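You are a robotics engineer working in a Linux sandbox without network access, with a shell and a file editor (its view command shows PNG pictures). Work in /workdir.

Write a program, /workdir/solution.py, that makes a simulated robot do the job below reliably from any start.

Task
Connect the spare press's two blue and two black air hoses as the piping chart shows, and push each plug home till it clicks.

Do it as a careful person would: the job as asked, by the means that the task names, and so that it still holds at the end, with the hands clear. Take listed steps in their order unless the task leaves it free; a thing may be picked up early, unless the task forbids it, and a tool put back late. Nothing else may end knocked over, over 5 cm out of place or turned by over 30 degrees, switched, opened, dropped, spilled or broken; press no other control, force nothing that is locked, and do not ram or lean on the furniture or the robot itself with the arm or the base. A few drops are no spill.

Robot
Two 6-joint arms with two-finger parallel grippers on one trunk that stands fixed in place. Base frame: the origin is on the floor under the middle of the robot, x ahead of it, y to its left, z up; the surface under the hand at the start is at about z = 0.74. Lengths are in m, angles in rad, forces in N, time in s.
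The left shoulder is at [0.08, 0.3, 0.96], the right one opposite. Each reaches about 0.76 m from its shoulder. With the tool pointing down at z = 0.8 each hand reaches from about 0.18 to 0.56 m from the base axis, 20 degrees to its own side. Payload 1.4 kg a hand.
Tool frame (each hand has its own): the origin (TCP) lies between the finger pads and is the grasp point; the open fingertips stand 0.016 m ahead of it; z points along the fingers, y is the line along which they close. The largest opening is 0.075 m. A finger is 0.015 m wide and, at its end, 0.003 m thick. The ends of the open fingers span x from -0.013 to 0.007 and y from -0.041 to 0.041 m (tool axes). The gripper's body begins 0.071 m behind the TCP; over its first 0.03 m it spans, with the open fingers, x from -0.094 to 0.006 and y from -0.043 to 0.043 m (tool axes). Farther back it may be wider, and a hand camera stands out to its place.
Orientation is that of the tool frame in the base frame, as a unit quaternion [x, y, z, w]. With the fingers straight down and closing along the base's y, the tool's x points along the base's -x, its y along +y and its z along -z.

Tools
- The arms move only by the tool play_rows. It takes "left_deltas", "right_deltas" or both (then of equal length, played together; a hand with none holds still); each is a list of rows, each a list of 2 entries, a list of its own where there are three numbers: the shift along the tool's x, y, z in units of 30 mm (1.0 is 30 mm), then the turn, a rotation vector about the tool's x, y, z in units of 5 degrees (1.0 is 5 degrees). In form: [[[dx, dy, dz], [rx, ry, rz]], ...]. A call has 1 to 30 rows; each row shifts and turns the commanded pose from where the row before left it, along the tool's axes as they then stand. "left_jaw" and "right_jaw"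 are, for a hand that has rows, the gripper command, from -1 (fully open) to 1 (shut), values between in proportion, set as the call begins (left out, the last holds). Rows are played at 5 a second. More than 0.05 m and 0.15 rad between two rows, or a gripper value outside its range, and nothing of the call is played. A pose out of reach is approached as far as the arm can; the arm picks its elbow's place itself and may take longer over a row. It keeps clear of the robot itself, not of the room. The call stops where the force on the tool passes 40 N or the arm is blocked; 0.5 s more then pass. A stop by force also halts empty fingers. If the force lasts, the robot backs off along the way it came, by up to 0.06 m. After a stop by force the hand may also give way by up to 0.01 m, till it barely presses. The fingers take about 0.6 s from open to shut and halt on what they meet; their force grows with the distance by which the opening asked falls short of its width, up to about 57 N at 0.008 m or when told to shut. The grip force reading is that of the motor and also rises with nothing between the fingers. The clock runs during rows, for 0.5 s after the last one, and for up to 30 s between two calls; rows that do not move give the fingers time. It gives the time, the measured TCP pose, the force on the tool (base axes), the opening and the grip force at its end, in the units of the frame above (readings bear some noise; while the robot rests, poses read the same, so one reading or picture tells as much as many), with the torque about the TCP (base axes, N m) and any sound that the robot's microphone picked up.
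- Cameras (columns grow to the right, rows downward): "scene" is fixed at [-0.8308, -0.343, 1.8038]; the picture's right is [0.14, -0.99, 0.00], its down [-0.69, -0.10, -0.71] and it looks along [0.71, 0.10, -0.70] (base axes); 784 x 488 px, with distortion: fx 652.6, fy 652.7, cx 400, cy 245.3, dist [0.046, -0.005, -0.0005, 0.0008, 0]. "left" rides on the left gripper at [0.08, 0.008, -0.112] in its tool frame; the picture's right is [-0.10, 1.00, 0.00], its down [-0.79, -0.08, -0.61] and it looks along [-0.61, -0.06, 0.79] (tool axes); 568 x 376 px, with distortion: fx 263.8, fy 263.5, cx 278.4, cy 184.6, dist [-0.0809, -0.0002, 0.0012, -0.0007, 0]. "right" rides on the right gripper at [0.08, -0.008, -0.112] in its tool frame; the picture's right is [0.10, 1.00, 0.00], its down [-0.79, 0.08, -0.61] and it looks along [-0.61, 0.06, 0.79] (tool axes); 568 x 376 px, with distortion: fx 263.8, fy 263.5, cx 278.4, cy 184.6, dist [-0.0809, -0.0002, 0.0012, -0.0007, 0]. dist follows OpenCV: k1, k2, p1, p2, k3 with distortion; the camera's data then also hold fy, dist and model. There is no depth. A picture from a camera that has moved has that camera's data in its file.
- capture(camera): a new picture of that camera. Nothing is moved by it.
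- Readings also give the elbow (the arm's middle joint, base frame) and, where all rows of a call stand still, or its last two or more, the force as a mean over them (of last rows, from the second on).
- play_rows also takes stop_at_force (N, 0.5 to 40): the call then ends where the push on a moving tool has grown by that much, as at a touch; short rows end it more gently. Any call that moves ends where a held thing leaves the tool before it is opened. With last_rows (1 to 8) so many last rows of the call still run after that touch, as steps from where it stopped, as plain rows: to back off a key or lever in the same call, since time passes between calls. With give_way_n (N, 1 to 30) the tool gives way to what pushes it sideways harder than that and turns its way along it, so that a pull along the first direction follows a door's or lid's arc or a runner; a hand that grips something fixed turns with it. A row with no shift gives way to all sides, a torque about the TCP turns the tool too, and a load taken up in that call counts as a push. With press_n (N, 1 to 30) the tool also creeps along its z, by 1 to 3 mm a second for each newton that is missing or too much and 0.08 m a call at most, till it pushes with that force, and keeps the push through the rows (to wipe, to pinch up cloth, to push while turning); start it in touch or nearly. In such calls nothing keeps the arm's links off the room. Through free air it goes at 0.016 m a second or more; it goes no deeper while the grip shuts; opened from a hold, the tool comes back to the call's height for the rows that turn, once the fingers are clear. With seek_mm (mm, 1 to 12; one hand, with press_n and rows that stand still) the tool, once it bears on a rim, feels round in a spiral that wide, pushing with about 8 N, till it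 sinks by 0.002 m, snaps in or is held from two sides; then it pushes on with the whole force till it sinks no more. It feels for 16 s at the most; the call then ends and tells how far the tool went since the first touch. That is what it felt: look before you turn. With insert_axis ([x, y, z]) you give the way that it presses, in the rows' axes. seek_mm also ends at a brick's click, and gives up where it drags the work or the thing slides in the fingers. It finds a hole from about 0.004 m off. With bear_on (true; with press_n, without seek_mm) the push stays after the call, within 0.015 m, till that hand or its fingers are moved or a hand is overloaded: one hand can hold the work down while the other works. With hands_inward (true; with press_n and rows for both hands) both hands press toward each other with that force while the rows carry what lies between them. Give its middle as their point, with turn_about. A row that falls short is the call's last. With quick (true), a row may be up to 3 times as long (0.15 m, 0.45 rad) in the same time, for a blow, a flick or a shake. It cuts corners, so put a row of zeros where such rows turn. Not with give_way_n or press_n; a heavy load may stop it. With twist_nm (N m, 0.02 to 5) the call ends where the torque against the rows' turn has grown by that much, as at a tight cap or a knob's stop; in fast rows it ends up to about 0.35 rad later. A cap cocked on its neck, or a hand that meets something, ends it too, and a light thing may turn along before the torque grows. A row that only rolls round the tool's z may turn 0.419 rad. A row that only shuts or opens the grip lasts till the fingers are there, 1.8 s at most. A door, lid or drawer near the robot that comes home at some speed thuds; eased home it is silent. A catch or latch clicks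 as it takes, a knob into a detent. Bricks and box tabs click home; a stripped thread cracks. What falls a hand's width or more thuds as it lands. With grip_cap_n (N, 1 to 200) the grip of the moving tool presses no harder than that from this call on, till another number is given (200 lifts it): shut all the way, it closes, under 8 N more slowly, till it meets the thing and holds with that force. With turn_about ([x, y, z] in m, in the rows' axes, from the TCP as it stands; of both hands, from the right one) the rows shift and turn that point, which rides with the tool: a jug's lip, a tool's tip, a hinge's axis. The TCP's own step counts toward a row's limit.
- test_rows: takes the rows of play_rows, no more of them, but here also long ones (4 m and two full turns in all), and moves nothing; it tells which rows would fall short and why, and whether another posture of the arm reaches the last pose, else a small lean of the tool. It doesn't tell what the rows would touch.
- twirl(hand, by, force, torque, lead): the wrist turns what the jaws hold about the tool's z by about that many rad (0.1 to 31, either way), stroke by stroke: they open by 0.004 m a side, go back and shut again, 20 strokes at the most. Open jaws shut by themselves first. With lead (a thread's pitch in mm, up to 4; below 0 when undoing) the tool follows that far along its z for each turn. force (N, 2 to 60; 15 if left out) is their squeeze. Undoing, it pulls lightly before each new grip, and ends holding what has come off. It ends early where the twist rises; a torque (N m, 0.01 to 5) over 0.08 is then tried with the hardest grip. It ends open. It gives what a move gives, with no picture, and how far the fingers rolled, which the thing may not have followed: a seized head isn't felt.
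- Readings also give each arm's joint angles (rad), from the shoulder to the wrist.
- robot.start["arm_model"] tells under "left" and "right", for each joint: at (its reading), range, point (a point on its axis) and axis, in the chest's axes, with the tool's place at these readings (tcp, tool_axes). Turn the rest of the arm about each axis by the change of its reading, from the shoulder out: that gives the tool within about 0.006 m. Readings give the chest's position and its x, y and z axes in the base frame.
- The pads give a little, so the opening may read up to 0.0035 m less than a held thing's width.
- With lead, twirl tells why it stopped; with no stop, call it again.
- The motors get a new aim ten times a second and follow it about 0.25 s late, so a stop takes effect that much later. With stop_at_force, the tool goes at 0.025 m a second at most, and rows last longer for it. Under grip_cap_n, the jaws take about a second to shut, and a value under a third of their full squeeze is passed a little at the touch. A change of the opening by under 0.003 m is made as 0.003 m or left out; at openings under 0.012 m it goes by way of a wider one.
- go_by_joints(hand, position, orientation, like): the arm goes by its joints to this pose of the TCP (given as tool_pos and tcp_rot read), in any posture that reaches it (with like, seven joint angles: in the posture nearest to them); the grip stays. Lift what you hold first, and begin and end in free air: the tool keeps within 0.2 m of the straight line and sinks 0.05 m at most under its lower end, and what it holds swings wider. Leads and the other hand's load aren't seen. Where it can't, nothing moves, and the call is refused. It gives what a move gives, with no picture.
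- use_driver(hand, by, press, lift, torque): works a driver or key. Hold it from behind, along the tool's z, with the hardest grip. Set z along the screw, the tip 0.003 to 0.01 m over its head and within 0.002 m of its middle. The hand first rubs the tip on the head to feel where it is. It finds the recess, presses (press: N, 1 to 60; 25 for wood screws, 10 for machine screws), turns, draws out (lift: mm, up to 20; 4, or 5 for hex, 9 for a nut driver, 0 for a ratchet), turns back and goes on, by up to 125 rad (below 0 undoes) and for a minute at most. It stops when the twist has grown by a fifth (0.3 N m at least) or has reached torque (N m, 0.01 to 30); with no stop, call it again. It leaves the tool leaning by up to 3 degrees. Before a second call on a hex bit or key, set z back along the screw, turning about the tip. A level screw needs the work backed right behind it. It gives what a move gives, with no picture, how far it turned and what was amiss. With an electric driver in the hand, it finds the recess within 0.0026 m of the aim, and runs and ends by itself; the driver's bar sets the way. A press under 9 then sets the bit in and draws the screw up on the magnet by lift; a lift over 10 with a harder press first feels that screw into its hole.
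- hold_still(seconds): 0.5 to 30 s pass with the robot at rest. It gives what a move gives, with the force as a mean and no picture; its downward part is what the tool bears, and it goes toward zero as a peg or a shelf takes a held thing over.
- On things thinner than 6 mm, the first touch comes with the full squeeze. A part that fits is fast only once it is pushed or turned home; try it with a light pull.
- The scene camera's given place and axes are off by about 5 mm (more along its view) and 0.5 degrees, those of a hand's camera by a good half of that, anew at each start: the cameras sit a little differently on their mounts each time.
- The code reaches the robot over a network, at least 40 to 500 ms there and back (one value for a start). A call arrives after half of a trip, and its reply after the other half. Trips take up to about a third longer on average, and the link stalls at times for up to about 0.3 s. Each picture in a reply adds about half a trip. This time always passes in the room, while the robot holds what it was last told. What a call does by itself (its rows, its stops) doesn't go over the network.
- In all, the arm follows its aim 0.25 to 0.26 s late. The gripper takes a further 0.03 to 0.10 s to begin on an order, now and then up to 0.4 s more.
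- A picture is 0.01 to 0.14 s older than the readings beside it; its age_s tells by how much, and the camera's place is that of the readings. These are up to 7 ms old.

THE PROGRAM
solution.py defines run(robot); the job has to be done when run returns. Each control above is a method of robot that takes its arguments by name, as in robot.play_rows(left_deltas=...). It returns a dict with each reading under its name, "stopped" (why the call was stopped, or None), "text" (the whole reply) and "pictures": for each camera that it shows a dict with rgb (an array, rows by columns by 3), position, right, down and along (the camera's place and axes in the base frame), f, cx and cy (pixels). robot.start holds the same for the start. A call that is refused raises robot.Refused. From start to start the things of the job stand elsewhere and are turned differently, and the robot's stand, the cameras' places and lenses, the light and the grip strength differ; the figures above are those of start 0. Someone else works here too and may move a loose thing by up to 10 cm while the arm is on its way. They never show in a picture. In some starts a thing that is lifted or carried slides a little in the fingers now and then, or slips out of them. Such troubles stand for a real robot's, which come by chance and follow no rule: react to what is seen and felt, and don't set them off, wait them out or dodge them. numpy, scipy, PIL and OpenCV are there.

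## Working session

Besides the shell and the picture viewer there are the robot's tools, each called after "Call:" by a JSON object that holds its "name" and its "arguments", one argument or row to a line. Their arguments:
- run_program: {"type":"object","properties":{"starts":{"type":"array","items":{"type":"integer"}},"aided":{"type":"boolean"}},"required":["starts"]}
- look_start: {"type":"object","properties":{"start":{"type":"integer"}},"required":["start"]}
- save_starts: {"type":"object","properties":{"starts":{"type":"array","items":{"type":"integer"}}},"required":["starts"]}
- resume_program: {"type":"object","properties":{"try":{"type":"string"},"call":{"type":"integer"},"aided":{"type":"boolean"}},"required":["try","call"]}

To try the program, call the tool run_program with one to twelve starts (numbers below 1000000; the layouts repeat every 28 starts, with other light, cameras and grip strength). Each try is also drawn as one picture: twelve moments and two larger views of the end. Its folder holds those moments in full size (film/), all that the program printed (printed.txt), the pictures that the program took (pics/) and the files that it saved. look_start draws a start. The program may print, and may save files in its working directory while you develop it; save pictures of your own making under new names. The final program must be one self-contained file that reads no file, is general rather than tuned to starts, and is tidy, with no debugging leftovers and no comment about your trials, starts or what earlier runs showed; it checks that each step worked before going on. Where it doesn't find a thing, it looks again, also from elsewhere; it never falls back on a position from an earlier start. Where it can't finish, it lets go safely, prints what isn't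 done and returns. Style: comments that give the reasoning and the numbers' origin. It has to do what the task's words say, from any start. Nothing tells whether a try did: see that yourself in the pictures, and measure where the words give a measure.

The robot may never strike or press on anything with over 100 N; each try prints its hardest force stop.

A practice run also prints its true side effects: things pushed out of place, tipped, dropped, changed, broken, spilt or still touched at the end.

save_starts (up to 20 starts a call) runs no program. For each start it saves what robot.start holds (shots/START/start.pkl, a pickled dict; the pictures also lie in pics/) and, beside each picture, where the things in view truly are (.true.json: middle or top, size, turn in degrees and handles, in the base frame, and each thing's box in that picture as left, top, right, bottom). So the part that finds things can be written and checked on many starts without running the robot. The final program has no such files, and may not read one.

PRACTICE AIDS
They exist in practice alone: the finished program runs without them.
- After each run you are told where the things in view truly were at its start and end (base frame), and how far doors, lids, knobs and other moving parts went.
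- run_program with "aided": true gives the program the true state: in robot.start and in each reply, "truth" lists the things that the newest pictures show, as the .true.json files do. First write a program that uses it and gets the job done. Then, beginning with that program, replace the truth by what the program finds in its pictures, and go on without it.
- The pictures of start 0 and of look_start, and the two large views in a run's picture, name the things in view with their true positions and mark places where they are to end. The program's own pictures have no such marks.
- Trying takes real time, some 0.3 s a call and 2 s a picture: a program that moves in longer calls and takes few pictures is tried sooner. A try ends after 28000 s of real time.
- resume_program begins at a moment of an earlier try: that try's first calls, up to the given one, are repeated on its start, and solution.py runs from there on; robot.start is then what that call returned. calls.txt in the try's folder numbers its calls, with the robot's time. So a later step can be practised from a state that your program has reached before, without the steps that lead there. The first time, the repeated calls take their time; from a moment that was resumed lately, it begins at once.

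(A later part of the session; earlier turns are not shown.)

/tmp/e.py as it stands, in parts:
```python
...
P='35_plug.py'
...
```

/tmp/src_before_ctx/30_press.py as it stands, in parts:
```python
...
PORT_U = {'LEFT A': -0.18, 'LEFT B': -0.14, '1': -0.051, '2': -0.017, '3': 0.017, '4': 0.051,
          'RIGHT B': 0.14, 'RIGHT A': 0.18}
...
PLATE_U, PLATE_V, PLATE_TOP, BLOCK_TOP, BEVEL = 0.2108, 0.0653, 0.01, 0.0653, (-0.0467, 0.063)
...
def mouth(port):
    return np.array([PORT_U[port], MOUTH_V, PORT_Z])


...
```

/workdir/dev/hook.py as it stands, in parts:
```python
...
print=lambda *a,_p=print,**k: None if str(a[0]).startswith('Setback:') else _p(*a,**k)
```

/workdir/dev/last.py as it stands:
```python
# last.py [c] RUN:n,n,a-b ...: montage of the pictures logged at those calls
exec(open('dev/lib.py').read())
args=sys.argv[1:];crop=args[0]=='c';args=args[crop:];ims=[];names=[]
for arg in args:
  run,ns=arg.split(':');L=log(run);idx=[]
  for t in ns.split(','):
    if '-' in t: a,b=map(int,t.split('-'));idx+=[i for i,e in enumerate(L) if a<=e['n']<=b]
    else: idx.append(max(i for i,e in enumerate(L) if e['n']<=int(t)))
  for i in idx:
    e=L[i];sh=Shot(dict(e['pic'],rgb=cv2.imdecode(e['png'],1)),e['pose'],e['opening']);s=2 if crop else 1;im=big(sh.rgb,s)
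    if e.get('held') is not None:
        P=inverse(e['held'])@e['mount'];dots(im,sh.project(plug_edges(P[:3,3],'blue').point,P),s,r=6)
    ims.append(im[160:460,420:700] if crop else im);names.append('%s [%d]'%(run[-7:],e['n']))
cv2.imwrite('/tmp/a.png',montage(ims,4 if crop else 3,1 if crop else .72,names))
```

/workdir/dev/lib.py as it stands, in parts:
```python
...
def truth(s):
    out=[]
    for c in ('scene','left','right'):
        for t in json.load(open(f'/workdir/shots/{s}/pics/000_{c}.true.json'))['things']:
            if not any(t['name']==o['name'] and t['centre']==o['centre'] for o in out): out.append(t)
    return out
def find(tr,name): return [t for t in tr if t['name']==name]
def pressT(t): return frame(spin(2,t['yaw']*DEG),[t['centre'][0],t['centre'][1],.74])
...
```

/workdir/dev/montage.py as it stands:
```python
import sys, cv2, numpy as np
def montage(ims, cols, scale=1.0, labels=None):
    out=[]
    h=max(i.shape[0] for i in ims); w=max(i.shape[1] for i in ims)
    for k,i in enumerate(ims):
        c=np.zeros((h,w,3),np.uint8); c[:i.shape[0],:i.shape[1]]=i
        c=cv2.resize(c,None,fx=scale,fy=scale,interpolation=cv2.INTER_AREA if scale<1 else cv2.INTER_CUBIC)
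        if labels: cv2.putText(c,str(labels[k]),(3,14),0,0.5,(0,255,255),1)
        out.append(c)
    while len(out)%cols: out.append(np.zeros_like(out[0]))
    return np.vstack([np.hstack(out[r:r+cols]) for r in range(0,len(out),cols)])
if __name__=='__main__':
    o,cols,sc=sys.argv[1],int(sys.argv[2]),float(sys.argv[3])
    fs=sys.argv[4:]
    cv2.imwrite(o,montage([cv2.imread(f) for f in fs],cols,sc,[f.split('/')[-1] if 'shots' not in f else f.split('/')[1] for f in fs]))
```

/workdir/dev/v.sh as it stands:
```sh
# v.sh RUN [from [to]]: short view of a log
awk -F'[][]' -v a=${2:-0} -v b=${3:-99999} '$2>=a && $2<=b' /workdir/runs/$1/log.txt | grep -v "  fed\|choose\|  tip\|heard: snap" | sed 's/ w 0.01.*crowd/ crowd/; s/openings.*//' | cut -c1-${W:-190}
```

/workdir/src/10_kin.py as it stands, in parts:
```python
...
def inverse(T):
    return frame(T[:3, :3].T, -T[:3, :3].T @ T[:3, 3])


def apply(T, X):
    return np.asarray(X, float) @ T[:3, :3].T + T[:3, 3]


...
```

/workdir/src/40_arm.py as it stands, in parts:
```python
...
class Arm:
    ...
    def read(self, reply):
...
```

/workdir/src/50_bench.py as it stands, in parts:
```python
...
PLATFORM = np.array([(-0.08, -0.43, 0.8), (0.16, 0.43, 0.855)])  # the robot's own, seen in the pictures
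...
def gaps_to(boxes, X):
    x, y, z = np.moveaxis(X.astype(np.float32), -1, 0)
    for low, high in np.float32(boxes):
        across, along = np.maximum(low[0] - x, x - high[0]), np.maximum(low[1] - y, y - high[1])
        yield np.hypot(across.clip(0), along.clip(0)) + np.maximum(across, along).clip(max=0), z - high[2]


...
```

Call:
{"name": "run_program", "arguments": {
  "starts": [4,18,20,24,11,14],
  "aided": true
}}

```text
start 4: the program ran to its end; ended at 2364 s after 1591 calls; force stops 0; side effects: none; picture: runs/039_start4/film.png
truly, at the start (base frame, m): blue air hose middle [0.313, -0.256, 0.746]; blue hose plug middle [0.205, -0.295, 0.747], turned -73.0 degrees; blue hose plug middle [0.2, -0.256, 0.747], turned -66.0 degrees; blue air hose middle [0.518, -0.182, 0.749]; blue hose plug middle [0.589, -0.102, 0.747], turned -35.0 degrees; blue hose plug middle [0.613, -0.13, 0.748], turned -53.0 degrees; black air hose middle [0.388, 0.409, 0.744]; black hose plug middle [0.5, 0.43, 0.747], turned 87.0 degrees; black hose plug middle [0.5, 0.388, 0.747], turned 79.0 degrees; black air hose middle [0.368, 0.28, 0.744]; black hose plug middle [0.466, 0.337, 0.747], turned 107.0 degrees; black hose plug middle [0.479, 0.298, 0.747], turned 99.0 degrees; spare press middle [0.506, 0.043, 0.787], turned -98.0 degrees
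truly, at the end (base frame, m): blue air hose middle [0.349, 0.184, 0.765]; blue hose plug middle [0.463, 0.231, 0.786], turned 79.0 degrees; blue hose plug middle [0.445, 0.104, 0.786], turned 81.0 degrees; blue air hose middle [0.518, -0.183, 0.749]; blue hose plug middle [0.589, -0.103, 0.747], turned -34.0 degrees; blue hose plug middle [0.613, -0.13, 0.748], turned -53.0 degrees; black air hose middle [0.325, -0.023, 0.767]; black hose plug middle [0.43, 0.002, 0.786], turned -96.0 degrees; black hose plug middle [0.418, -0.085, 0.786], turned -102.0 degrees; black air hose middle [0.354, 0.127, 0.78]; black hose plug middle [0.435, 0.038, 0.786], turned 76.0 degrees; black hose plug middle [0.457, 0.191, 0.786], turned 86.0 degrees; spare press middle [0.507, 0.043, 0.787], turned -98.0 degrees
Not done: blue plug in port RIGHT A, blue plug in port 2
cpu 123 moves 4 shift [ 0. -4. -2.]

start 18: the program ran to its end; ended at 1877 s after 1092 calls; force stops 0; side effects: none; picture: runs/039_start18/film.png
truly, at the start (base frame, m): blue air hose middle [-0.04, -0.552, 0.747]; blue hose plug middle [-0.152, -0.525, 0.747], turned -118.0 degrees; blue hose plug middle [-0.132, -0.489, 0.747], turned -126.0 degrees; blue air hose middle [0.116, -0.523, 0.744]; blue hose plug middle [0.001, -0.525, 0.747], turned -86.0 degrees; blue hose plug middle [0.008, -0.486, 0.747], turned -89.0 degrees; black air hose middle [0.493, -0.056, 0.746]; black hose plug middle [0.588, -0.12, 0.747], turned 43.0 degrees; black hose plug middle [0.559, -0.148, 0.747], turned 35.0 degrees; black air hose middle [0.418, -0.065, 0.744]; black hose plug middle [0.495, -0.149, 0.747], turned 28.0 degrees; black hose plug middle [0.46, -0.17, 0.747], turned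 22.0 degrees; spare press middle [0.279, -0.438, 0.789], turned -137.0 degrees; piping chart middle [0.486, -0.559, 0.873], turned -130.0 degrees
truly, at the end (base frame, m): blue air hose middle [0.284, -0.234, 0.77]; blue hose plug middle [0.286, -0.348, 0.788], turned 30.0 degrees; blue hose plug middle [0.391, -0.275, 0.785], turned 37.0 degrees; blue air hose middle [0.12, -0.536, 0.779]; blue hose plug middle [0.104, -0.651, 0.756], turned -125.0 degrees; blue hose plug middle [0.181, -0.404, 0.747], turned 149.0 degrees; black air hose middle [0.493, -0.057, 0.744]; black hose plug middle [0.586, -0.121, 0.747], turned 42.0 degrees; black hose plug middle [0.558, -0.149, 0.747], turned 35.0 degrees; black air hose middle [0.005, -0.735, 0.754]; black hose plug middle [-0.018, -0.614, 0.747], turned 26.0 degrees; black hose plug middle [-0.105, -0.72, 0.75], turned 106.0 degrees; spare press middle [0.284, -0.435, 0.789], turned -145.0 degrees; piping chart middle [0.486, -0.558, 0.873], turned -130.0 degrees
Not done: black plug in port LEFT B, black plug in port 3, black plug in port RIGHT B, black plug in port 4, blue plug in port RIGHT A, blue plug in port 2
cpu 113 moves 4 shift [-7. -9.  3.]

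start 20: the program ran to its end; ended at 2641 s after 1742 calls; force stops 0; side effects: none; picture: runs/039_start20/film.png
truly, at the start (base frame, m): blue air hose middle [-0.049, -0.499, 0.744]; blue hose plug middle [-0.148, -0.442, 0.747], turned -134.0 degrees; blue hose plug middle [-0.122, -0.412, 0.747], turned -141.0 degrees; blue air hose middle [0.088, -0.589, 0.745]; blue hose plug middle [-0.025, -0.569, 0.747], turned -119.0 degrees; blue hose plug middle [-0.011, -0.532, 0.747], turned 11.0 degrees; black air hose middle [0.375, -0.022, 0.744]; black hose plug middle [0.488, -0.028, 0.747], turned 74.0 degrees; black hose plug middle [0.479, -0.068, 0.747], turned 66.0 degrees; black air hose middle [0.357, -0.106, 0.744]; black hose plug middle [0.468, -0.128, 0.747], turned 66.0 degrees; black hose plug middle [0.453, -0.166, 0.747], turned 58.0 degrees; spare press middle [0.272, -0.431, 0.789], turned -123.0 degrees; piping chart middle [0.445, -0.609, 0.873], turned -138.0 degrees
truly, at the end (base frame, m): blue air hose middle [0.407, -0.199, 0.746]; blue hose plug middle [0.385, -0.055, 0.748], turned -158.0 degrees; blue hose plug middle [0.56, -0.198, 0.747], turned 102.0 degrees; blue air hose middle [0.129, -0.634, 0.744]; blue hose plug middle [0.015, -0.596, 0.747], turned 84.0 degrees; blue hose plug middle [0.035, -0.59, 0.747], turned -116.0 degrees; black air hose middle [0.127, -0.487, 0.779]; black hose plug middle [0.198, -0.572, 0.789], turned 60.0 degrees; black hose plug middle [0.239, -0.494, 0.788], turned 63.0 degrees; black air hose middle [0.313, -0.147, 0.744]; black hose plug middle [0.411, -0.087, 0.747], turned 104.0 degrees; black hose plug middle [0.43, -0.148, 0.747], turned 90.0 degrees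; spare press middle [0.325, -0.481, 0.789], turned -118.0 degrees; piping chart middle [0.475, -0.625, 0.873], turned -130.0 degrees
Not done: black plug in port LEFT B, black plug in port 3, blue plug in port LEFT A, blue plug in port 1, blue plug in port RIGHT A, blue plug in port 2
cpu 144 moves 20 shift [ 6. 14. 74.]

start 24: the program ran to its end; ended at 1958 s after 1385 calls; force stops 0; side effects: none; picture: runs/039_start24/film.png
truly, at the start (base frame, m): blue air hose middle [0.358, -0.359, 0.744]; blue hose plug middle [0.246, -0.372, 0.747], turned -97.0 degrees; blue hose plug middle [0.249, -0.33, 0.747], turned -105.0 degrees; blue air hose middle [0.42, -0.225, 0.744]; blue hose plug middle [0.325, -0.287, 0.747], turned -72.0 degrees; blue hose plug middle [0.309, -0.251, 0.747], turned -78.0 degrees; black air hose middle [0.388, 0.409, 0.744]; black hose plug middle [0.5, 0.43, 0.747], turned 87.0 degrees; black hose plug middle [0.5, 0.389, 0.747], turned 80.0 degrees; black air hose middle [0.358, 0.3, 0.744]; black hose plug middle [0.466, 0.334, 0.747], turned 94.0 degrees; black hose plug middle [0.471, 0.292, 0.747], turned 86.0 degrees; spare press middle [0.506, 0.03, 0.789], turned -79.0 degrees
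truly, at the end (base frame, m): blue air hose middle [0.358, -0.359, 0.744]; blue hose plug middle [0.246, -0.372, 0.747], turned -97.0 degrees; blue hose plug middle [0.249, -0.33, 0.747], turned -105.0 degrees; blue air hose middle [0.284, 0.397, 0.745]; blue hose plug middle [0.409, 0.362, 0.747], turned 54.0 degrees; blue hose plug middle [0.291, 0.264, 0.747], turned 55.0 degrees; black air hose middle [0.347, 0.046, 0.776]; black hose plug middle [0.455, -0.004, 0.786], turned 100.0 degrees; black hose plug middle [0.416, 0.146, 0.785], turned 107.0 degrees; black air hose middle [0.377, -0.107, 0.775]; black hose plug middle [0.487, -0.123, 0.786], turned 101.0 degrees; black hose plug middle [0.464, -0.038, 0.786], turned 106.0 degrees
Not done: blue plug in port LEFT A, blue plug in port 1, blue plug in port RIGHT A, blue plug in port 2
cpu 117 moves 3 shift [ 4.  3. 12.]

start 11: the program ran to its end; ended at 2465 s after 1229 calls; force stops 0; side effects: none; picture: runs/039_start11/film.png
truly, at the start (base frame, m): blue air hose middle [0.36, 0.161, 0.744]; blue hose plug middle [0.293, 0.07, 0.747], turned -50.0 degrees; blue hose plug middle [0.264, 0.101, 0.747], turned -58.0 degrees; blue air hose middle [0.501, 0.175, 0.745]; blue hose plug middle [0.412, 0.107, 0.747], turned -66.0 degrees; blue hose plug middle [0.395, 0.139, 0.747], turned -69.0 degrees; black air hose middle [-0.058, 0.516, 0.744]; black hose plug middle [-0.004, 0.616, 0.747], turned 137.0 degrees; black hose plug middle [0.03, 0.589, 0.747], turned 129.0 degrees; black air hose middle [-0.025, 0.577, 0.748]; black hose plug middle [0.028, 0.676, 0.747], turned 138.0 degrees; black hose plug middle [0.061, 0.652, 0.747], turned 132.0 degrees; spare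 press middle [0.245, 0.467, 0.787], turned -54.0 degrees; piping chart middle [0.455, 0.575, 0.873], turned -42.0 degrees
truly, at the end (base frame, m): blue air hose middle [0.018, 0.503, 0.758]; blue hose plug middle [-0.043, 0.611, 0.747], turned -170.0 degrees; blue hose plug middle [0.116, 0.596, 0.786], turned 126.0 degrees; blue air hose middle [0.487, 0.201, 0.744]; blue hose plug middle [0.414, 0.118, 0.747], turned -53.0 degrees; blue hose plug middle [0.404, 0.127, 0.747], turned -52.0 degrees; black air hose middle [0.019, 0.614, 0.744]; black hose plug middle [-0.06, 0.698, 0.747], turned -154.0 degrees; black hose plug middle [0.012, 0.735, 0.747], turned -178.0 degrees; black air hose middle [0.189, 0.309, 0.778]; black hose plug middle [0.296, 0.332, 0.786], turned 119.0 degrees; black hose plug middle [0.247, 0.405, 0.785], turned 125.0 degrees; spare press middle [0.276, 0.487, 0.787], turned -56.0 degrees; piping chart middle [0.461, 0.578, 0.873], turned -43.0 degrees
Not done: black plug in port LEFT B, black plug in port 3, blue plug in port 1, blue plug in port RIGHT A, blue plug in port 2
cpu 97 moves 3 shift [-2.  2. 39.]

start 14: the program ran to its end; ended at 1878 s after 1163 calls; force stops 0; side effects: none; picture: runs/039_start14/film.png
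truly, at the start (base frame, m): blue air hose middle [-0.002, -0.52, 0.747]; blue hose plug middle [-0.102, -0.465, 0.747], turned -132.0 degrees; blue hose plug middle [-0.074, -0.436, 0.747], turned -140.0 degrees; blue air hose middle [0.037, -0.56, 0.747]; blue hose plug middle [-0.066, -0.509, 0.747], turned -131.0 degrees; blue hose plug middle [-0.038, -0.479, 0.747], turned -138.0 degrees; black air hose middle [0.493, -0.056, 0.744]; black hose plug middle [0.587, -0.12, 0.747], turned 42.0 degrees; black hose plug middle [0.557, -0.15, 0.747], turned 34.0 degrees; black air hose middle [0.386, -0.106, 0.744]; black hose plug middle [0.489, -0.154, 0.747], turned 52.0 degrees; black hose plug middle [0.465, -0.187, 0.747], turned 44.0 degrees; spare press middle [0.275, -0.437, 0.787], turned -129.0 degrees; piping chart middle [0.441, -0.594, 0.873], turned -135.0 degrees
truly, at the end (base frame, m): blue air hose middle [-0.021, -0.535, 0.744]; blue hose plug middle [-0.107, -0.464, 0.747], turned -145.0 degrees; blue hose plug middle [-0.072, -0.43, 0.747], turned -154.0 degrees; blue air hose middle [0.245, -0.267, 0.768]; blue hose plug middle [0.28, -0.374, 0.786], turned 48.0 degrees; blue hose plug middle [0.359, -0.274, 0.786], turned 52.0 degrees; black air hose middle [0.417, -0.053, 0.745]; black hose plug middle [0.527, -0.077, 0.747], turned 60.0 degrees; black hose plug middle [0.495, -0.148, 0.747], turned 38.0 degrees; black air hose middle [0.106, -0.438, 0.774]; black hose plug middle [0.162, -0.524, 0.786], turned 48.0 degrees; black hose plug middle [0.216, -0.455, 0.786], turned -122.0 degrees; spare press middle [0.303, -0.458, 0.787], turned -128.0 degrees; piping chart middle [0.441, -0.594, 0.873], turned -135.0 degrees
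Not done: black plug in port LEFT B, black plug in port 3, blue plug in port RIGHT A, blue plug in port 2
cpu 97 moves 2 shift [ 2. -3. 36.]
```

```bash
cd /workdir; for s in 14 11; do echo == $s; W=150 sh dev/v.sh 039_start$s | grep -v "^\[[0-9]*\] *pushes 4:2.*17:.*18:.*19:" | head -75; done
```

```text
== 14
[13] room wanted (0.006, 0.042)
[35]   pushes 4:0.8/0 9:1.4/-0 13:2.1/0 13:2.2/0 14:2.3/0 15:2.5/-0 16:2.8/-0 17:4.8/0 17:6.2/1 18:9.6/1 18:26.3/3 16:26.8/2 17:29.2/2 17:29.5/2 17:31
[39] shoved RIGHT A 0.03 F 18.118 moved [ 6.4  0.1 17.2] err [-1.6  5.6] room [13, 13, 13, 13, 5, 8, 13, 13]
[58]   pushes 4:1.3/-0 9:2.5/-0 13:3.6/-1 13:3.7/-1 14:3.9/-1 15:4.1/-1 16:4.3/-1 17:5.1/-0 17:6.7/-0 18:9.8/0 18:15.3/2 18:25.9/3
[63] shoved LEFT A 0.013 F 18.103 moved [ 2.6 -1.4 28.2] err [-2.1  3.8] room [13, 13, 13, 13, 13, 11, 13, 13]
[84] scan u(208,-309,173)0.1 u(249,-313,177)0.1 u(259,-256,-171)0.8 a(-397,24,-12)0.4 a(-437,31,-8)0.4 a(-354,-26,0)0.0 a(-313,-27,-2)0.0
[84] take black (-354,-26,0) right flip 0 pitch 12 roll 0 crowd 0.04
[103]   touch True [ 1.9  0.2 -4.5]
[107]  held [-12.3  -0.   13.4] tilt 1.2 true (2, 0.785) crowd 0.00
[107] lay (440,-40,-59) (True,)
[116]   touch True [-1.1 -2.8  4.9]
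[134] scan a(-400,25,-8)0.4 a(-442,30,-4)0.1 a(291,-29,12)0.2 a(214,-84,57)1.7 u(201,-309,169)0.1 u(242,-313,177)0.0 u(217,-257,171)0.8
[134] take black (291,-29,12) right flip 0 pitch 12 roll 0 crowd 0.15
[152]  held [-5.6  0.2 11.8] tilt -2.2 true (-2, 0.784) crowd 0.00
[152] seat RIGHT B
[159] SETBACK the press is not where it was ['bring', 'seat', 'line_up', 'depth'] 
[160] lay (359,-39,15) (False,)
[189] scan u(198,-313,171)0.0 u(240,-316,175)0.0 u(220,-254,169)1.1 a(529,-137,-55)0.1 a(-409,0,-15)0.0 a(-448,4,-10)0.0 u(258,-260,-175)1.0 a(365,-45
[189] take black (365,-45,-3) right flip 0 pitch 12 roll 0 crowd 0.16
[232]  held [-7.4  0.2 12.3] tilt 0.6 true (1, 0.785) crowd 0.00
[232] seat RIGHT B
[239] SETBACK the press is not where it was ['bring', 'seat', 'line_up', 'depth'] 
[240] lay (359,-39,0) (False,)
[269] scan a(-439,29,-6)0.5 a(-398,22,-8)0.5 u(202,-312,169)0.1 u(243,-315,173)0.1 a(432,-69,-27)0.0 a(365,-43,-14)0.0 u(218,-259,173)1.1 u(254,-273,-
[269] take black (365,-43,-14) right flip 0 pitch 6 roll 0 crowd 0.00
[285]  held [-8.8  0.2 10.9] tilt 0.0 true (0, 0.776) crowd 0.00
[285] seat RIGHT B
[309]   pushes 4:3.5/0 8:5.4/0 13:8.4/0 17:5.8/0 18:6.0/0 20:10.3/0
[323] scan a(-439,29,-6)0.5 a(-398,22,-8)0.5 u(200,-312,169)0.0 u(240,-316,179)0.1 u(217,-260,173)1.1 a(311,-128,-55)0.0
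[323] take black (311,-128,-55) right flip 0 pitch 6 roll 0 crowd 0.01
[343]  held [-7.4  0.1 10.8] tilt -3.4 true (-3, 0.784) crowd 0.00
[343] seat 4
[348]   SLID [ -0.  -15.2  -0.   -2.8  -0.3   5.2]
[352] SETBACK the plug sits badly in the fingers ['work', 'step', 'bring', 'seat', 'line_up'] 
[353] lay (359,-120,-59) (False,)
[384] scan a(-438,29,-6)0.5 a(-398,21,-8)0.4 u(203,-310,171)0.0 u(244,-316,179)0.1 a(346,-121,-62)0.0 u(230,-263,175)1.0
[384] take black (346,-121,-62) right flip 0 pitch 6 roll 0 crowd 0.02
[401]  held [-7.1  0.  10.9] tilt 4.9 true (5, 0.786) crowd 0.00
[401] seat 4
[471]   pushes 4:-0.0/1 8:12.2/4 13:14.6/3 17:11.0/2B 18:15.3/2 20:15.5/2 21:11.7/2B 23:12.4/3B 24:12.0/5B 17:16.2/3 18:16.4/1 20:13.2/1B 21:20.7/7B 1
[474] SETBACK the plug does not go into port 4 ['run', 'work', 'step', 'bring', 'seat'] 
[475] lay (359,-120,-59) (False,)
[482]   touch True [ 3.4 -8.2  8.7]
[503] scan u(199,-313,173)0.0 u(240,-316,177)0.1 u(223,-261,171)0.9 a(-411,0,-14)0.0 a(-450,6,-10)0.0 a(313,-126,-98)0.4 u(256,-271,-175)1.0
[503] take black (313,-126,-98) right flip 0 pitch 12 roll 0 crowd 0.39
[521]  held [-5.1  0.1 11.5] tilt -2.3 true (-2, 0.786) crowd 0.00
[521] seat 4
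[530] SETBACK the press is not where it was ['bring', 'seat', 'line_up', 'depth'] 
[531] lay (359,-159,-75) (False,)
[563] scan u(202,-313,171)0.0 u(243,-314,179)0.1 u(223,-262,173)0.9 a(-451,4,-10)0.0 a(-412,0,-14)0.0 a(317,-144,-102)0.2 u(257,-266,-175)1.0
[563] take blue (223,-262,173) right flip 1 pitch -10 roll 0 crowd 0.88
[577]   touch True [ 0.9 -0.6  6.7]
[581]  held [7.6 1.  7. ] tilt 2.3 true (5, 0.789) crowd 0.69
[581] lay (-320,-39,-14) (True,)
[616] scan u(202,-313,171)0.0 u(-491,-252,94)0.3 u(246,-323,164)0.2 u(-327,-40,-12)0.1 a(-437,27,-6)0.3 a(-398,24,-10)0.3 a(240,-95,-79)0.5
[616] take blue (-327,-40,-12) right flip 0 pitch 12 roll 0 crowd 0.09
[631]   touch True [ 1.6 -0.7 -3.7]
[635]  held [-8.8 -0.8 10. ] tilt -1.9 true (-1, 0.776) crowd 0.00
[635] seat LEFT A
[698]   pushes 4:-0.6/1 8:2.7/1 13:5.0/1 17:2.0/-0 18:2.1/-0 20:2.3/-0 21:9.0/-0 17:6.5/-1 18:6.8/-1 20:10.2/-1 17:6.5/2 18:7.1/0 20:7.6/0 17:7.6/1 18
[712] scan u(211,-313,172)0.0 u(255,-322,165)0.2 a(242,-95,-78)0.5 a(-439,7,-3)0.5 u(-311,-183,56)0.1 a(-400,5,-7)0.3
[712] take blue (-311,-183,56) right flip 0 pitch 12 roll 0 crowd 0.08
[754]  held [-6.8  0.2 11.7] tilt -1.0 true (0, 0.787) crowd 0.00
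[754] seat 1
[792]   pushes 4:3.6/1 8:6.5/1 13:10.0/1 17:10.3/2 18:15.1/1
[807] scan u(211,-314,172)0.0 u(255,-323,165)0.2 a(243,-92,-71)0.1 u(-194,-61,93)1.8 a(-436,6,-3)0.4 a(-398,5,-5)0.4
[807] take blue (255,-323,165) right flip 0 pitch 24 roll -10 crowd 0.17
[811]    > ["right hand out of reach, approached as far as the arm can: row 1 (row 1: the arm would meet the robot's body; short by 0.004 m and 0.0 ra
[813]    > ["right hand out of reach, approached as far as the arm can: row 1 (row 1: the arm would meet the robot's body; short by 0.005 m and 0.0 ra
[813] SETBACK the arm fell short ['bring', 'take', 'travel', 'follow'] 
[838] scan u(-193,-61,93)1.8 u(255,-320,163)0.1 u(206,-314,157)0.0 a(-449,-20,-7)0.0 a(242,-94,-75)0.2 a(-440,8,-3)0.4 a(-402,6,-7)0.3
[838] take blue (255,-320,163) right flip 1 pitch -10 roll 0 crowd 0.05
[841]    > ["right hand out of reach, approached as far as the arm can: row 1 (row 1: the arm would meet the robot's body; short by 0.01 m and 0.017 r
[843]    > ["right hand out of reach, approached as far as the arm can: row 2 (row 2: the arm would meet the robot's body; short by 0.015 m and 0.0 ra
[843] SETBACK the arm fell short ['bring', 'take', 'travel', 'follow'] 
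== 11
[23] room wanted (0.042, 0.036000000000000004)
[42]   pushes 4:0.8/1 9:2.5/1 13:3.9/1 13:4.1/1 14:4.3/1 15:4.5/1 16:4.9/1 16:5.0/1 17:5.6/1 18:6.3/1 19:8.9/2 19:12.1/2 19:25.4/4 18:41.9/4
[47] shoved LEFT A 0.03 F 18.4373 moved [-6.5 -0.7 21.1] err [-0.5 -0.4] room [13, 13, 10, 0, -1, -9, 13, 13]
[69]   pushes 4:1.0/1 9:2.7/1 13:3.9/1 13:4.1/1 14:4.4/1 15:4.5/1 16:4.8/1 17:5.2/1 17:6.3/1 18:7.7/2 19:20.6/3 18:21.0/3 18:27.4/3 18:30.0/3 18:37.4/
[74] shoved RIGHT A 0.03 F 18.4337 moved [-2.1  1.  37.3] err [-1.3  1.5] room [13, 13, 10, 2, 8, 13, 13, 13]
[92] scan u(355,-222,-168)0.1 u(314,-229,-174)0.0 a(-224,-145,7)1.0 a(-260,-84,11)0.2 a(-295,-99,19)0.1 a(-264,-164,19)0.3 u(390,-99,170)0.1 u(353,-95
[92] take black (-295,-99,19) left flip 0 pitch 12 roll 0 crowd 0.09
[106]   touch True [0.2 1.8 4.4]
[110]  held [-4.5 -0.1 11.5] tilt 2.2 true (3, 0.786) crowd 0.00
[110] lay (519,-240,-150) (True,)
[124]   touch True [-0.1 -1.6 -7. ]
[142] scan a(512,-231,-165)0.0 a(-267,-158,18)0.1 a(-223,-145,10)0.0 u(310,-225,179)0.1 u(352,-219,-173)0.1 u(353,-97,173)1.1 u(394,-104,173)1.1 a(323
[143] take black (512,-231,-165) left flip 0 pitch 12 roll 0 crowd 0.00
[163]   touch True [-0.9  0.4 -8.6]
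[192]  held [-5.3  0.3  9. ] tilt 3.7 true (3, 0.785) crowd 0.00
[192] seat RIGHT B
[200] SETBACK the plug sits badly in the fingers ['work', 'step', 'bring', 'seat', 'line_up'] 
[201] lay (479,-239,-165) (False,)
[230] scan a(-222,-140,6)0.0 a(479,-240,-173)0.4 u(306,-228,-178)0.0 u(366,-213,-160)0.1 u(392,-100,175)1.0 a(304,-133,122)0.1 u(355,-94,179)1.9 a(-26
[230] take black (479,-240,-173) left flip 0 pitch 12 roll 0 crowd 0.38
[251]  held [-9.3 -0.1 12.7] tilt -0.2 true (2, 0.778) crowd 0.00
[251] seat RIGHT B
[283]   pushes 4:2.2/-1 8:4.8/-1 13:9.0/-0 17:10.2/0 18:11.2/-1 20:15.4/-1
[297] scan u(394,-106,175)0.1 u(355,-99,173)1.1 a(326,-171,-70)1.1 a(-220,-144,4)0.0 a(-265,-158,14)0.0 u(366,-214,-167)0.3 u(306,-229,173)0.6
[298] take black (326,-171,-70) left flip 0 pitch 6 roll 0 crowd 1.06
[315]  held [-6.3  0.   6.6] tilt 2.6 true (2, 0.789) crowd 0.71
[315] seat 4
[322] SETBACK the plug sits badly in the fingers ['work', 'step', 'bring', 'seat', 'line_up'] 
[323] lay (439,-240,-90) (False,)
[353] scan a(-220,-140,6)0.0 u(392,-101,175)0.3 u(290,-231,169)0.1 u(359,-218,-169)0.1 u(354,-98,177)1.1 a(391,-240,-100)0.2 a(-263,-160,18)0.0
[353] take black (391,-240,-100) left flip 0 pitch 6 roll 0 crowd 0.15
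[370]  held [-10.3  -0.3  10.9] tilt 2.5 true (4, 0.783) crowd 0.00
[370] seat 4
[425]   pushes 4:4.3/0 8:6.6/-0 13:9.6/0 17:7.5/-0B 18:11.7/0 20:12.5/-0 21:8.9/-0B 23:9.7/0B 24:9.7/1B 17:6.3/0B 18:6.2/0B 20:6.1/0B 21:6.2/0B 23:6.8
[442] scan a(-218,-140,6)0.0 a(-262,-156,12)0.0 u(359,-215,-169)0.0 u(297,-232,171)0.1 u(394,-103,175)0.1 u(356,-100,175)1.1
[442] take black (-218,-140,6) left flip 0 pitch 12 roll 0 crowd 0.00
[457]   touch True [0.3 0.1 6.7]
[461]  held [-4.5  0.1 11.2] tilt 4.5 true (6, 0.789) crowd 0.00
[461] lay (-359,-79,29) (True,)
[470]   touch True [2.8 4.2 7. ]
[484] scan u(359,-215,-169)0.0 u(297,-232,171)0.1 u(394,-103,175)0.1 u(356,-100,175)1.1 a(-405,-257,96)0.3 a(-368,-82,44)0.0
[484] take black (-368,-82,44) left flip 0 pitch 12 roll 0 crowd 0.00
[495]   touch True [-0.   1.6  7.3]
[499]  held [-2.1  0.1 10.5] tilt 2.8 true (4, 0.781) crowd 0.00
[499] seat LEFT B
[506] SETBACK the plug sits badly in the fingers ['work', 'step', 'bring', 'seat', 'line_up'] 
[507] lay (-360,-80,45) (False,)
[514]   touch True [ 0.8 -1.1  5.9]
[536] scan u(393,-107,175)0.3 u(359,-220,-167)0.1 u(297,-232,177)0.0 u(355,-102,177)1.2 a(-353,-88,55)0.0 a(-379,-201,85)0.1
[536] take black (-353,-88,55) left flip 0 pitch 12 roll 0 crowd 0.00
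[547]   touch True [ 0.6 -0.3  7.5]
[551]  held [-3.  -0.1 10.7] tilt 3.1 true (4, 0.777) crowd 0.01
[551] seat LEFT B
[558] SETBACK the plug sits badly in the fingers ['work', 'step', 'bring', 'seat', 'line_up'] 
[559] lay (-360,-79,45) (False,)
[566]   touch True [0.5 1.5 5.9]
[588] scan u(394,-108,175)0.2 u(360,-220,-165)0.2 u(298,-234,177)0.0 u(356,-102,177)1.2 a(-354,-84,53)0.0 a(-380,-183,81)0.0
[588] take black (-354,-84,53) left flip 0 pitch 6 roll 0 crowd 0.00
[604]   touch True [0.6 1.6 6.5]
[608]  held [-4.1 -0.1 10. ] tilt 2.9 true (4, 0.779) crowd 0.00
[608] seat LEFT B
[615] SETBACK the plug sits badly in the fingers ['work', 'step', 'bring', 'seat', 'line_up'] 
[616] lay (-360,-80,45) (False,)
[623]   touch True [ 1.3 -1.   5.7]
[645] scan u(394,-108,175)0.2 u(360,-221,-165)0.3 u(298,-230,177)0.0 u(356,-101,177)1.1 a(-378,-173,76)0.0 a(-350,-85,53)0.0
[645] take blue (298,-230,177) left flip 0 pitch 18 roll 0 crowd 0.00
[665]  held [-8.1 -0.2  9.7] tilt 7.4 true (7, 0.786) crowd 0.00
[665] lay (-359,0,29) (True,)
[676]   touch True [5.  2.8 5.5]
[695] scan u(374,-93,-178)1.2 u(-379,-187,108)0.1 a(-391,-164,100)0.1 u(-352,7,44)0.0 a(-396,-103,87)0.0
[695] take blue (-352,7,44) left flip 0 pitch 12 roll 0 crowd 0.01
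[711]   touch True [0.8 0.9 3.6]
[715]  held [-5.5 -0.1 11.1] tilt -1.2 true (0, 0.774) crowd 0.00
[715] seat LEFT A
[739]   pushes 4:4.5/0 8:6.9/0 13:10.4/1 17:5.4/-0 18:5.5/-0 20:9.9/-0
```

```bash
cd /workdir && python3 dev/last.py 039_start14:155-159,530,345-352; awk -F'[][]' '$2>=152 && $2<=159 || $2>=343 && $2<=352 || $2>=401 && $2<=474' runs/039_start14/log.txt | cut -c1-330
```

```text
[152]  held [-5.6  0.2 11.8] tilt -2.2 true (-2, 0.784) w 0.0123 bias [-0.3 -0.   0.3] faces [ 15. -15.] crowd 0.00
[152] seat RIGHT B
[155]   tip [  0.  -11.9  48.3] [-0. -1.]   true [  0.9 -13.   48.9] dir [-1. -0.] press [ 298. -455.]
[157]   tip [ -1.1 -13.1  24.8] [ 0. -1.]   true [  0.6 -12.2  24.9] dir [-0. -0.] press [ 298. -455.]
[159] SETBACK the press is not where it was ['bring', 'seat', 'line_up', 'depth'] openings [0.0198, 0.0123]
[343]  held [-7.4  0.1 10.8] tilt -3.4 true (-3, 0.784) w 0.0124 bias [-1.9 -0.1  1.8] faces [ 15. -15.] crowd 0.00
[343] seat 4
[348]   SLID [ -0.  -15.2  -0.   -2.8  -0.3   5.2]
[348]   tip [ 2.2 -3.4 61.2] [-1. 16.]   true [ 2.3 -1.7 52.2] dir [1. 1.] press [ 298. -455.]
[350]   tip [ 3.3 -3.4 26.3] [0. 1.]   true [ 1.1 -4.  16.1] dir [ -6. -14.] press [ 298. -455.]
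[352]   tip [ 3.3 -8.9  0.5] [-0. -0.]   true [-0.1 -9.7 -9.3] dir [ -7. -15.] press [ 298. -455.]
[352] SETBACK the plug sits badly in the fingers ['work', 'step', 'bring', 'seat', 'line_up'] openings [0.0198, 0.0123]
[401]  held [-7.1  0.  10.9] tilt 4.9 true (5, 0.786) w 0.0123 bias [-0.7 -0.1  0.9] faces [ 15. -15.] crowd 0.00
[401] seat 4
[406]   tip [ -0.8 -16.7  52.9] [ 0. -1.]   true [ -7.7 -22.   46.4] dir [-18. -24.] press [ 298. -455.]
[408]   tip [ -1.5 -17.5  27.2] [ 0. -1.]   true [ -9.6 -27.5  14.8] dir [-23. -41.] press [ 298. -455.]
[410]   tip [ -1.6 -19.7   1. ] [ 0. -2.]   true [ -8.9 -31.9 -13.7] dir [-21. -48.] press [ 298. -455.]
[414]   tip [-0.3 -7.8 -0.2] [ 0. -1.]   true [ -8.1 -21.1 -14.5] dir [-21. -47.] press [ 298. -455.]
[418]   tip [-0.  -7.3  0. ] [-0. -1.]   true [ -8.1 -21.1 -14.5] dir [-21. -47.] press [ 298. -455.]
[422]   tip [-0.6 -5.9  0. ] [ 0. -1.]   true [ -7.9 -19.7 -14.5] dir [-21. -47.] press [ 298. -455.]
[423]   fed [ 0.2 -4.8  0.5]
[425]   tip [ 1.7 -0.8  0.8] [-0.  0.]   true [ -5.6 -14.3 -13.5] dir [-21. -47.] press [ 298. -455.]
[428]   tip [ 3.7 11.1  2.7] [0. 0.]   true [ -4.4  -2.3 -11.5] dir [-21. -47.] press [ 298. -455.]
[429]   tip [ 3.7 11.1  2.6] [0. 0.]   true [ -4.4  -2.3 -11.5] dir [-21. -47.] press [ 298. -455.]
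[431]   tip [ 3.6 10.6 -1.8] [0. 0.]   true [ -3.9  -3.1 -16.5] dir [-21. -47.] press [ 298. -455.]
[433]   tip [ 3.6 10.2 -1.8] [0. 0.]   true [ -4.7  -3.7 -16.5] dir [-21. -47.] press [ 298. -455.]
[435]   tip [ 3.5  9.6 -1.5] [0. 0.]   true [ -3.9  -4.8 -15.7] dir [-21. -48.] press [ 298. -455.]
[443]   tip [ 7.1 11.3  5.9] [-1. -0.]   true [-0.2 -3.7 -8.9] dir [-21. -48.] press [ 298. -455.]
[445]   tip [ 7.4 10.9 -0.2] [-1.  0.]   true [ -0.2  -3.7 -14.9] dir [-21. -48.] press [ 298. -455.]
[447]   tip [ 7.7 10.9 -0.3] [-2.  0.]   true [  0.5  -3.2 -14.9] dir [-21. -48.] press [ 298. -455.]
[449]   tip [ 8.5 11.1  0.2] [-2.  0.]   true [  1.9  -3.5 -14.9] dir [-21. -48.] press [ 298. -455.]
[455]   tip [14.4 20.1  9. ] [-1.  1.]   true [ 6.6  5.6 -5.5] dir [-22. -47.] press [ 298. -455.]
[457]   tip [15.7 11.3 -1.1] [-2. -1.]   true [  8.3  -3.8 -15.9] dir [-21. -48.] press [ 298. -455.]
[461]   tip [14.8 15.   3.1] [-1. -0.]   true [  7.6   0.7 -11.9] dir [-21. -48.] press [ 298. -455.]
[463]   tip [15.  15.1  3.1] [-2. -0.]   true [  7.6   0.7 -11.9] dir [-21. -48.] press [ 298. -455.]
[465]   tip [15.3 15.1  3.1] [-2. -0.]   true [  7.6   0.7 -11.9] dir [-21. -48.] press [ 298. -455.]
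[467]   tip [15.4 15.2  3.2] [-2. -0.]   true [  8.4   1.2 -11.9] dir [-21. -48.] press [ 298. -455.]
[471]   pushes 4:-0.0/1 8:12.2/4 13:14.6/3 17:11.0/2B 18:15.3/2 20:15.5/2 21:11.7/2B 23:12.4/3B 24:12.0/5B 17:16.2/3 18:16.4/1 20:13.2/1B 21:20.7/7B 17:16.8/2 18:18.7/3 20:15.2/4B 17:25.3/6 18:25.3/5 20:21.3/5B
[474] SETBACK the plug does not go into port 4 ['run', 'work', 'step', 'bring', 'seat'] openings [0.0198, 0.0123]
```

View /tmp/a.png

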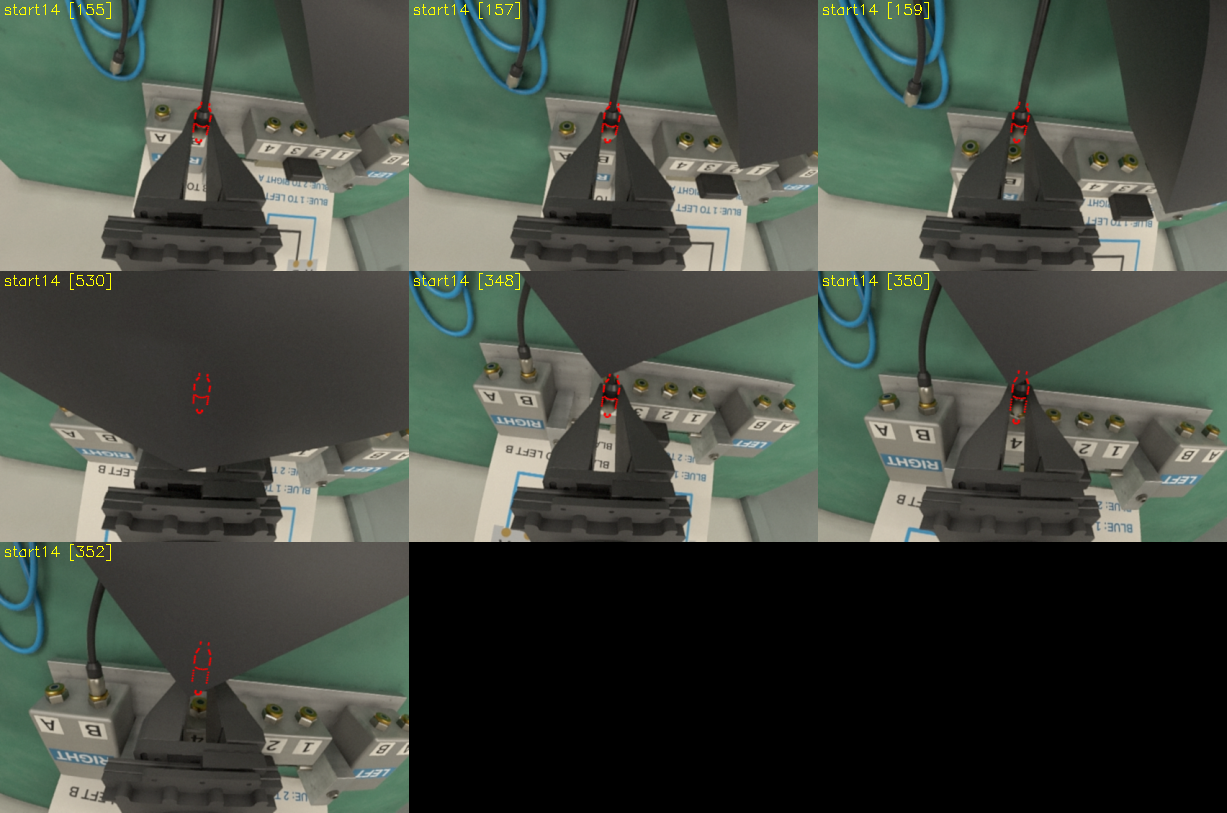

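```bash
cd /workdir && cat > dev/r4.py <<'EOF'
exec(open('dev/lib.py').read())
for s in range(28):
    tr=truth(s);P=pressT(find(tr,'spare press')[0]);ch=find(tr,'piping chart')
    if abs(P[1,3])<.2: 
        print(s,'front',[int(1e3*min([d for d in np.arange(0,.4,.002) if min(np.maximum(*g) for g in gaps_to([PLATFORM],apply(P,mouth(p)+[0,-d,.03])))<.003]+[.4])) for p in ('LEFT A','RIGHT A')]);continue
    c=apply(inverse(P),(.16,.43*np.sign(P[1,3]),.8))
    D=[int(1e3*min([d for d in np.arange(0,.3,.002) if min(np.maximum(*g) for g in gaps_to([PLATFORM],apply(P,mouth(p)+[0,-d,.03])))<.003]+[.3])) for p in PORT_U]
    C=pressT(ch[0]);e=apply(inverse(P)@C,[(x*ch[0]['size'][0]/2,-ch[0]['size'][1]/2,0) for x in(-1,1)])
    print(s,'L' if P[1,3]>0 else 'R','corner',(c[:2]*1e3).round(),D,'chart gap',((e[:,1]-PLATE_V)*1e3).round())
EOF
python3 dev/r4.py; for s in 4 18 20 24; do echo == $s; grep -a "SETBACK" runs/039_start$s/log.txt | cut -c1-110; done
```

```text
0 R corner [ 129. -118.] [256, 230, 172, 150, 128, 106, 70, 132] chart gap [90. 32.]
1 L corner [-79. -92.] [106, 76, 64, 110, 154, 200, 300, 300] chart gap [101.  21.]
2 front [286, 306]
3 R corner [117. -95.] [282, 248, 174, 144, 116, 88, 60, 108] chart gap [61. 32.]
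4 front [312, 262]
5 R corner [ 139. -101.] [288, 256, 186, 160, 134, 108, 40, 90] chart gap [135.  26.]
6 front [294, 256]
7 front [236, 318]
8 front [322, 296]
9 L corner [-24. -81.] [300, 172, 54, 24, 50, 74, 142, 172] chart gap [ 47. 105.]
10 front [270, 288]
11 L corner [-20. -91.] [300, 192, 70, 30, 56, 80, 144, 174] chart gap [ 30. 117.]
12 R corner [ 123. -106.] [300, 298, 212, 178, 146, 114, 60, 102] chart gap [42. 35.]
13 L corner [-44. -77.] [170, 124, 22, 38, 68, 96, 174, 210] chart gap [ 77. 114.]
14 R corner [ 67. -94.] [232, 198, 126, 100, 72, 44, 120, 170] chart gap [88. 45.]
15 front [318, 312]
16 R corner [ 91. -77.] [300, 288, 182, 142, 102, 60, 56, 90] chart gap [65. 50.]
17 L corner [ -34. -111.] [240, 186, 68, 62, 86, 112, 180, 210] chart gap [37. 96.]
18 R corner [ 82. -87.] [300, 262, 166, 130, 94, 56, 78, 116] chart gap [43. 94.]
19 front [282, 314]
20 R corner [ 60. -94.] [188, 162, 104, 82, 60, 38, 154, 214] chart gap [138.  29.]
21 L corner [-14. -90.] [300, 214, 82, 30, 48, 70, 132, 158] chart gap [ 33. 120.]
22 R corner [  83. -100.] [258, 224, 150, 122, 92, 64, 106, 152] chart gap [80. 29.]
23 front [292, 304]
24 front [256, 326]
25 R corner [ 87. -85.] [254, 220, 142, 112, 82, 54, 82, 128] chart gap [109.  36.]
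26 L corner [ -48. -104.] [152, 118, 44, 78, 118, 160, 266, 300] chart gap [74. 16.]
27 R corner [134. -88.] [300, 300, 270, 224, 180, 134, 30, 60] chart gap [16. 75.]
== 4
[305] SETBACK the plug sits badly in the fingers ['work', 'step', 'bring', 'seat', 'line_up'] openings [0.0203
[592] SETBACK the plug does not show in the fingers ['work', 'step', 'separate', 'bring', 'take'] openings [0.
[830] SETBACK the plug does not go into port LEFT A ['run', 'work', 'step', 'bring', 'seat'] openings [0.0124,
[884] SETBACK the plug sits badly in the fingers ['work', 'step', 'bring', 'seat', 'line_up'] openings [0.0124
[938] SETBACK the plug sits badly in the fingers ['work', 'step', 'bring', 'seat', 'line_up'] openings [0.0124
[992] SETBACK the plug sits badly in the fingers ['work', 'step', 'bring', 'seat', 'line_up'] openings [0.0122
[1109] SETBACK the plug does not go into port LEFT A ['run', 'work', 'step', 'bring', 'seat'] openings [0.0124
[1265] SETBACK the plug does not go into port LEFT A ['run', 'work', 'step', 'bring', 'seat'] openings [0.0124
[1321] SETBACK the plug sits badly in the fingers ['work', 'step', 'bring', 'seat', 'line_up'] openings [0.012
[1377] SETBACK the plug sits badly in the fingers ['work', 'step', 'bring', 'seat', 'line_up'] openings [0.012
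[1433] SETBACK the plug sits badly in the fingers ['work', 'step', 'bring', 'seat', 'line_up'] openings [0.012
[1591] SETBACK no plug can be taken ['run', 'work', 'step', 'bring', 'choose'] openings [0.0205, 0.0203]
== 18
[142] SETBACK the press is not where it was ['bring', 'seat', 'line_up', 'depth'] openings [0.0198, 0.0124]
[242] SETBACK the press is not where it was ['bring', 'seat', 'line_up', 'depth'] openings [0.0198, 0.0124]
[346] SETBACK the press is not where it was ['bring', 'seat', 'approach', 'depth'] openings [0.0198, 0.012]
[414] SETBACK the port is not where it was ['work', 'step', 'bring', 'seat', 'approach'] openings [0.0198, 0.0
[495] SETBACK the port is not where it was ['work', 'step', 'bring', 'seat', 'approach'] openings [0.0198, 0.0
[792] SETBACK the plug sits badly in the fingers ['work', 'step', 'bring', 'seat', 'line_up'] openings [0.0198
[872] SETBACK the press is not where it was ['bring', 'seat', 'approach', 'depth'] openings [0.0198, 0.0124]
[980] SETBACK there is no room for the hand ['run', 'work', 'step', 'bring', 'take'] openings [0.0198, 0.0304]
[1008] SETBACK no plug can be taken ['run', 'work', 'step', 'bring', 'choose'] openings [0.0198, 0.0204]
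[1031] SETBACK no plug can be taken ['run', 'work', 'step', 'bring', 'choose'] openings [0.0198, 0.0204]
[1057] SETBACK the plug is not where it was ['run', 'work', 'step', 'bring', 'take'] openings [0.0198, 0.0304]
[1087] SETBACK the plug is not where it was ['run', 'work', 'step', 'bring', 'take'] openings [0.0198, 0.0304]
== 20
[209] SETBACK the plug sits badly in the fingers ['work', 'step', 'bring', 'seat', 'line_up'] openings [0.0198
[288] SETBACK the plug sits badly in the fingers ['work', 'step', 'bring', 'seat', 'line_up'] openings [0.0198
[401] SETBACK the plug does not go into port RIGHT B ['run', 'work', 'step', 'bring', 'seat'] openings [0.0198
[666] SETBACK the plug does not go into port LEFT B ['run', 'work', 'step', 'bring', 'seat'] openings [0.0198,
[796] SETBACK the plug does not go into port LEFT B ['run', 'work', 'step', 'bring', 'seat'] openings [0.0198,
== 24
[251] SETBACK the plug does not go into port RIGHT B ['run', 'work', 'step', 'bring', 'seat'] openings [0.0202
[611] SETBACK the plug does not go into port 3 ['run', 'work', 'step', 'bring', 'seat'] openings [0.0123, 0.02
[783] SETBACK the fingers hold no plug, or more than one ['work', 'step', 'separate', 'bring', 'take'] opening
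[912] SETBACK the plug sits badly in the fingers ['work', 'step', 'bring', 'seat', 'line_up'] openings [0.0123
[967] SETBACK the plug sits badly in the fingers ['work', 'step', 'bring', 'seat', 'line_up'] openings [0.0123
[1024] SETBACK the plug sits badly in the fingers ['work', 'step', 'bring', 'seat', 'line_up'] openings [0.012
[1080] SETBACK the plug sits badly in the fingers ['work', 'step', 'bring', 'seat', 'line_up'] openings [0.012
[1135] SETBACK the plug sits badly in the fingers ['work', 'step', 'bring', 'seat', 'line_up'] openings [0.012
[1194] SETBACK the plug sits badly in the fingers ['work', 'step', 'bring', 'seat', 'line_up'] openings [0.012
[1253] SETBACK the plug sits badly in the fingers ['work', 'step', 'bring', 'seat', 'line_up'] openings [0.012
[1312] SETBACK the plug sits badly in the fingers ['work', 'step', 'bring', 'seat', 'line_up'] openings [0.012
[1371] SETBACK the plug sits badly in the fingers ['work', 'step', 'bring', 'seat', 'line_up'] openings [0.012
```

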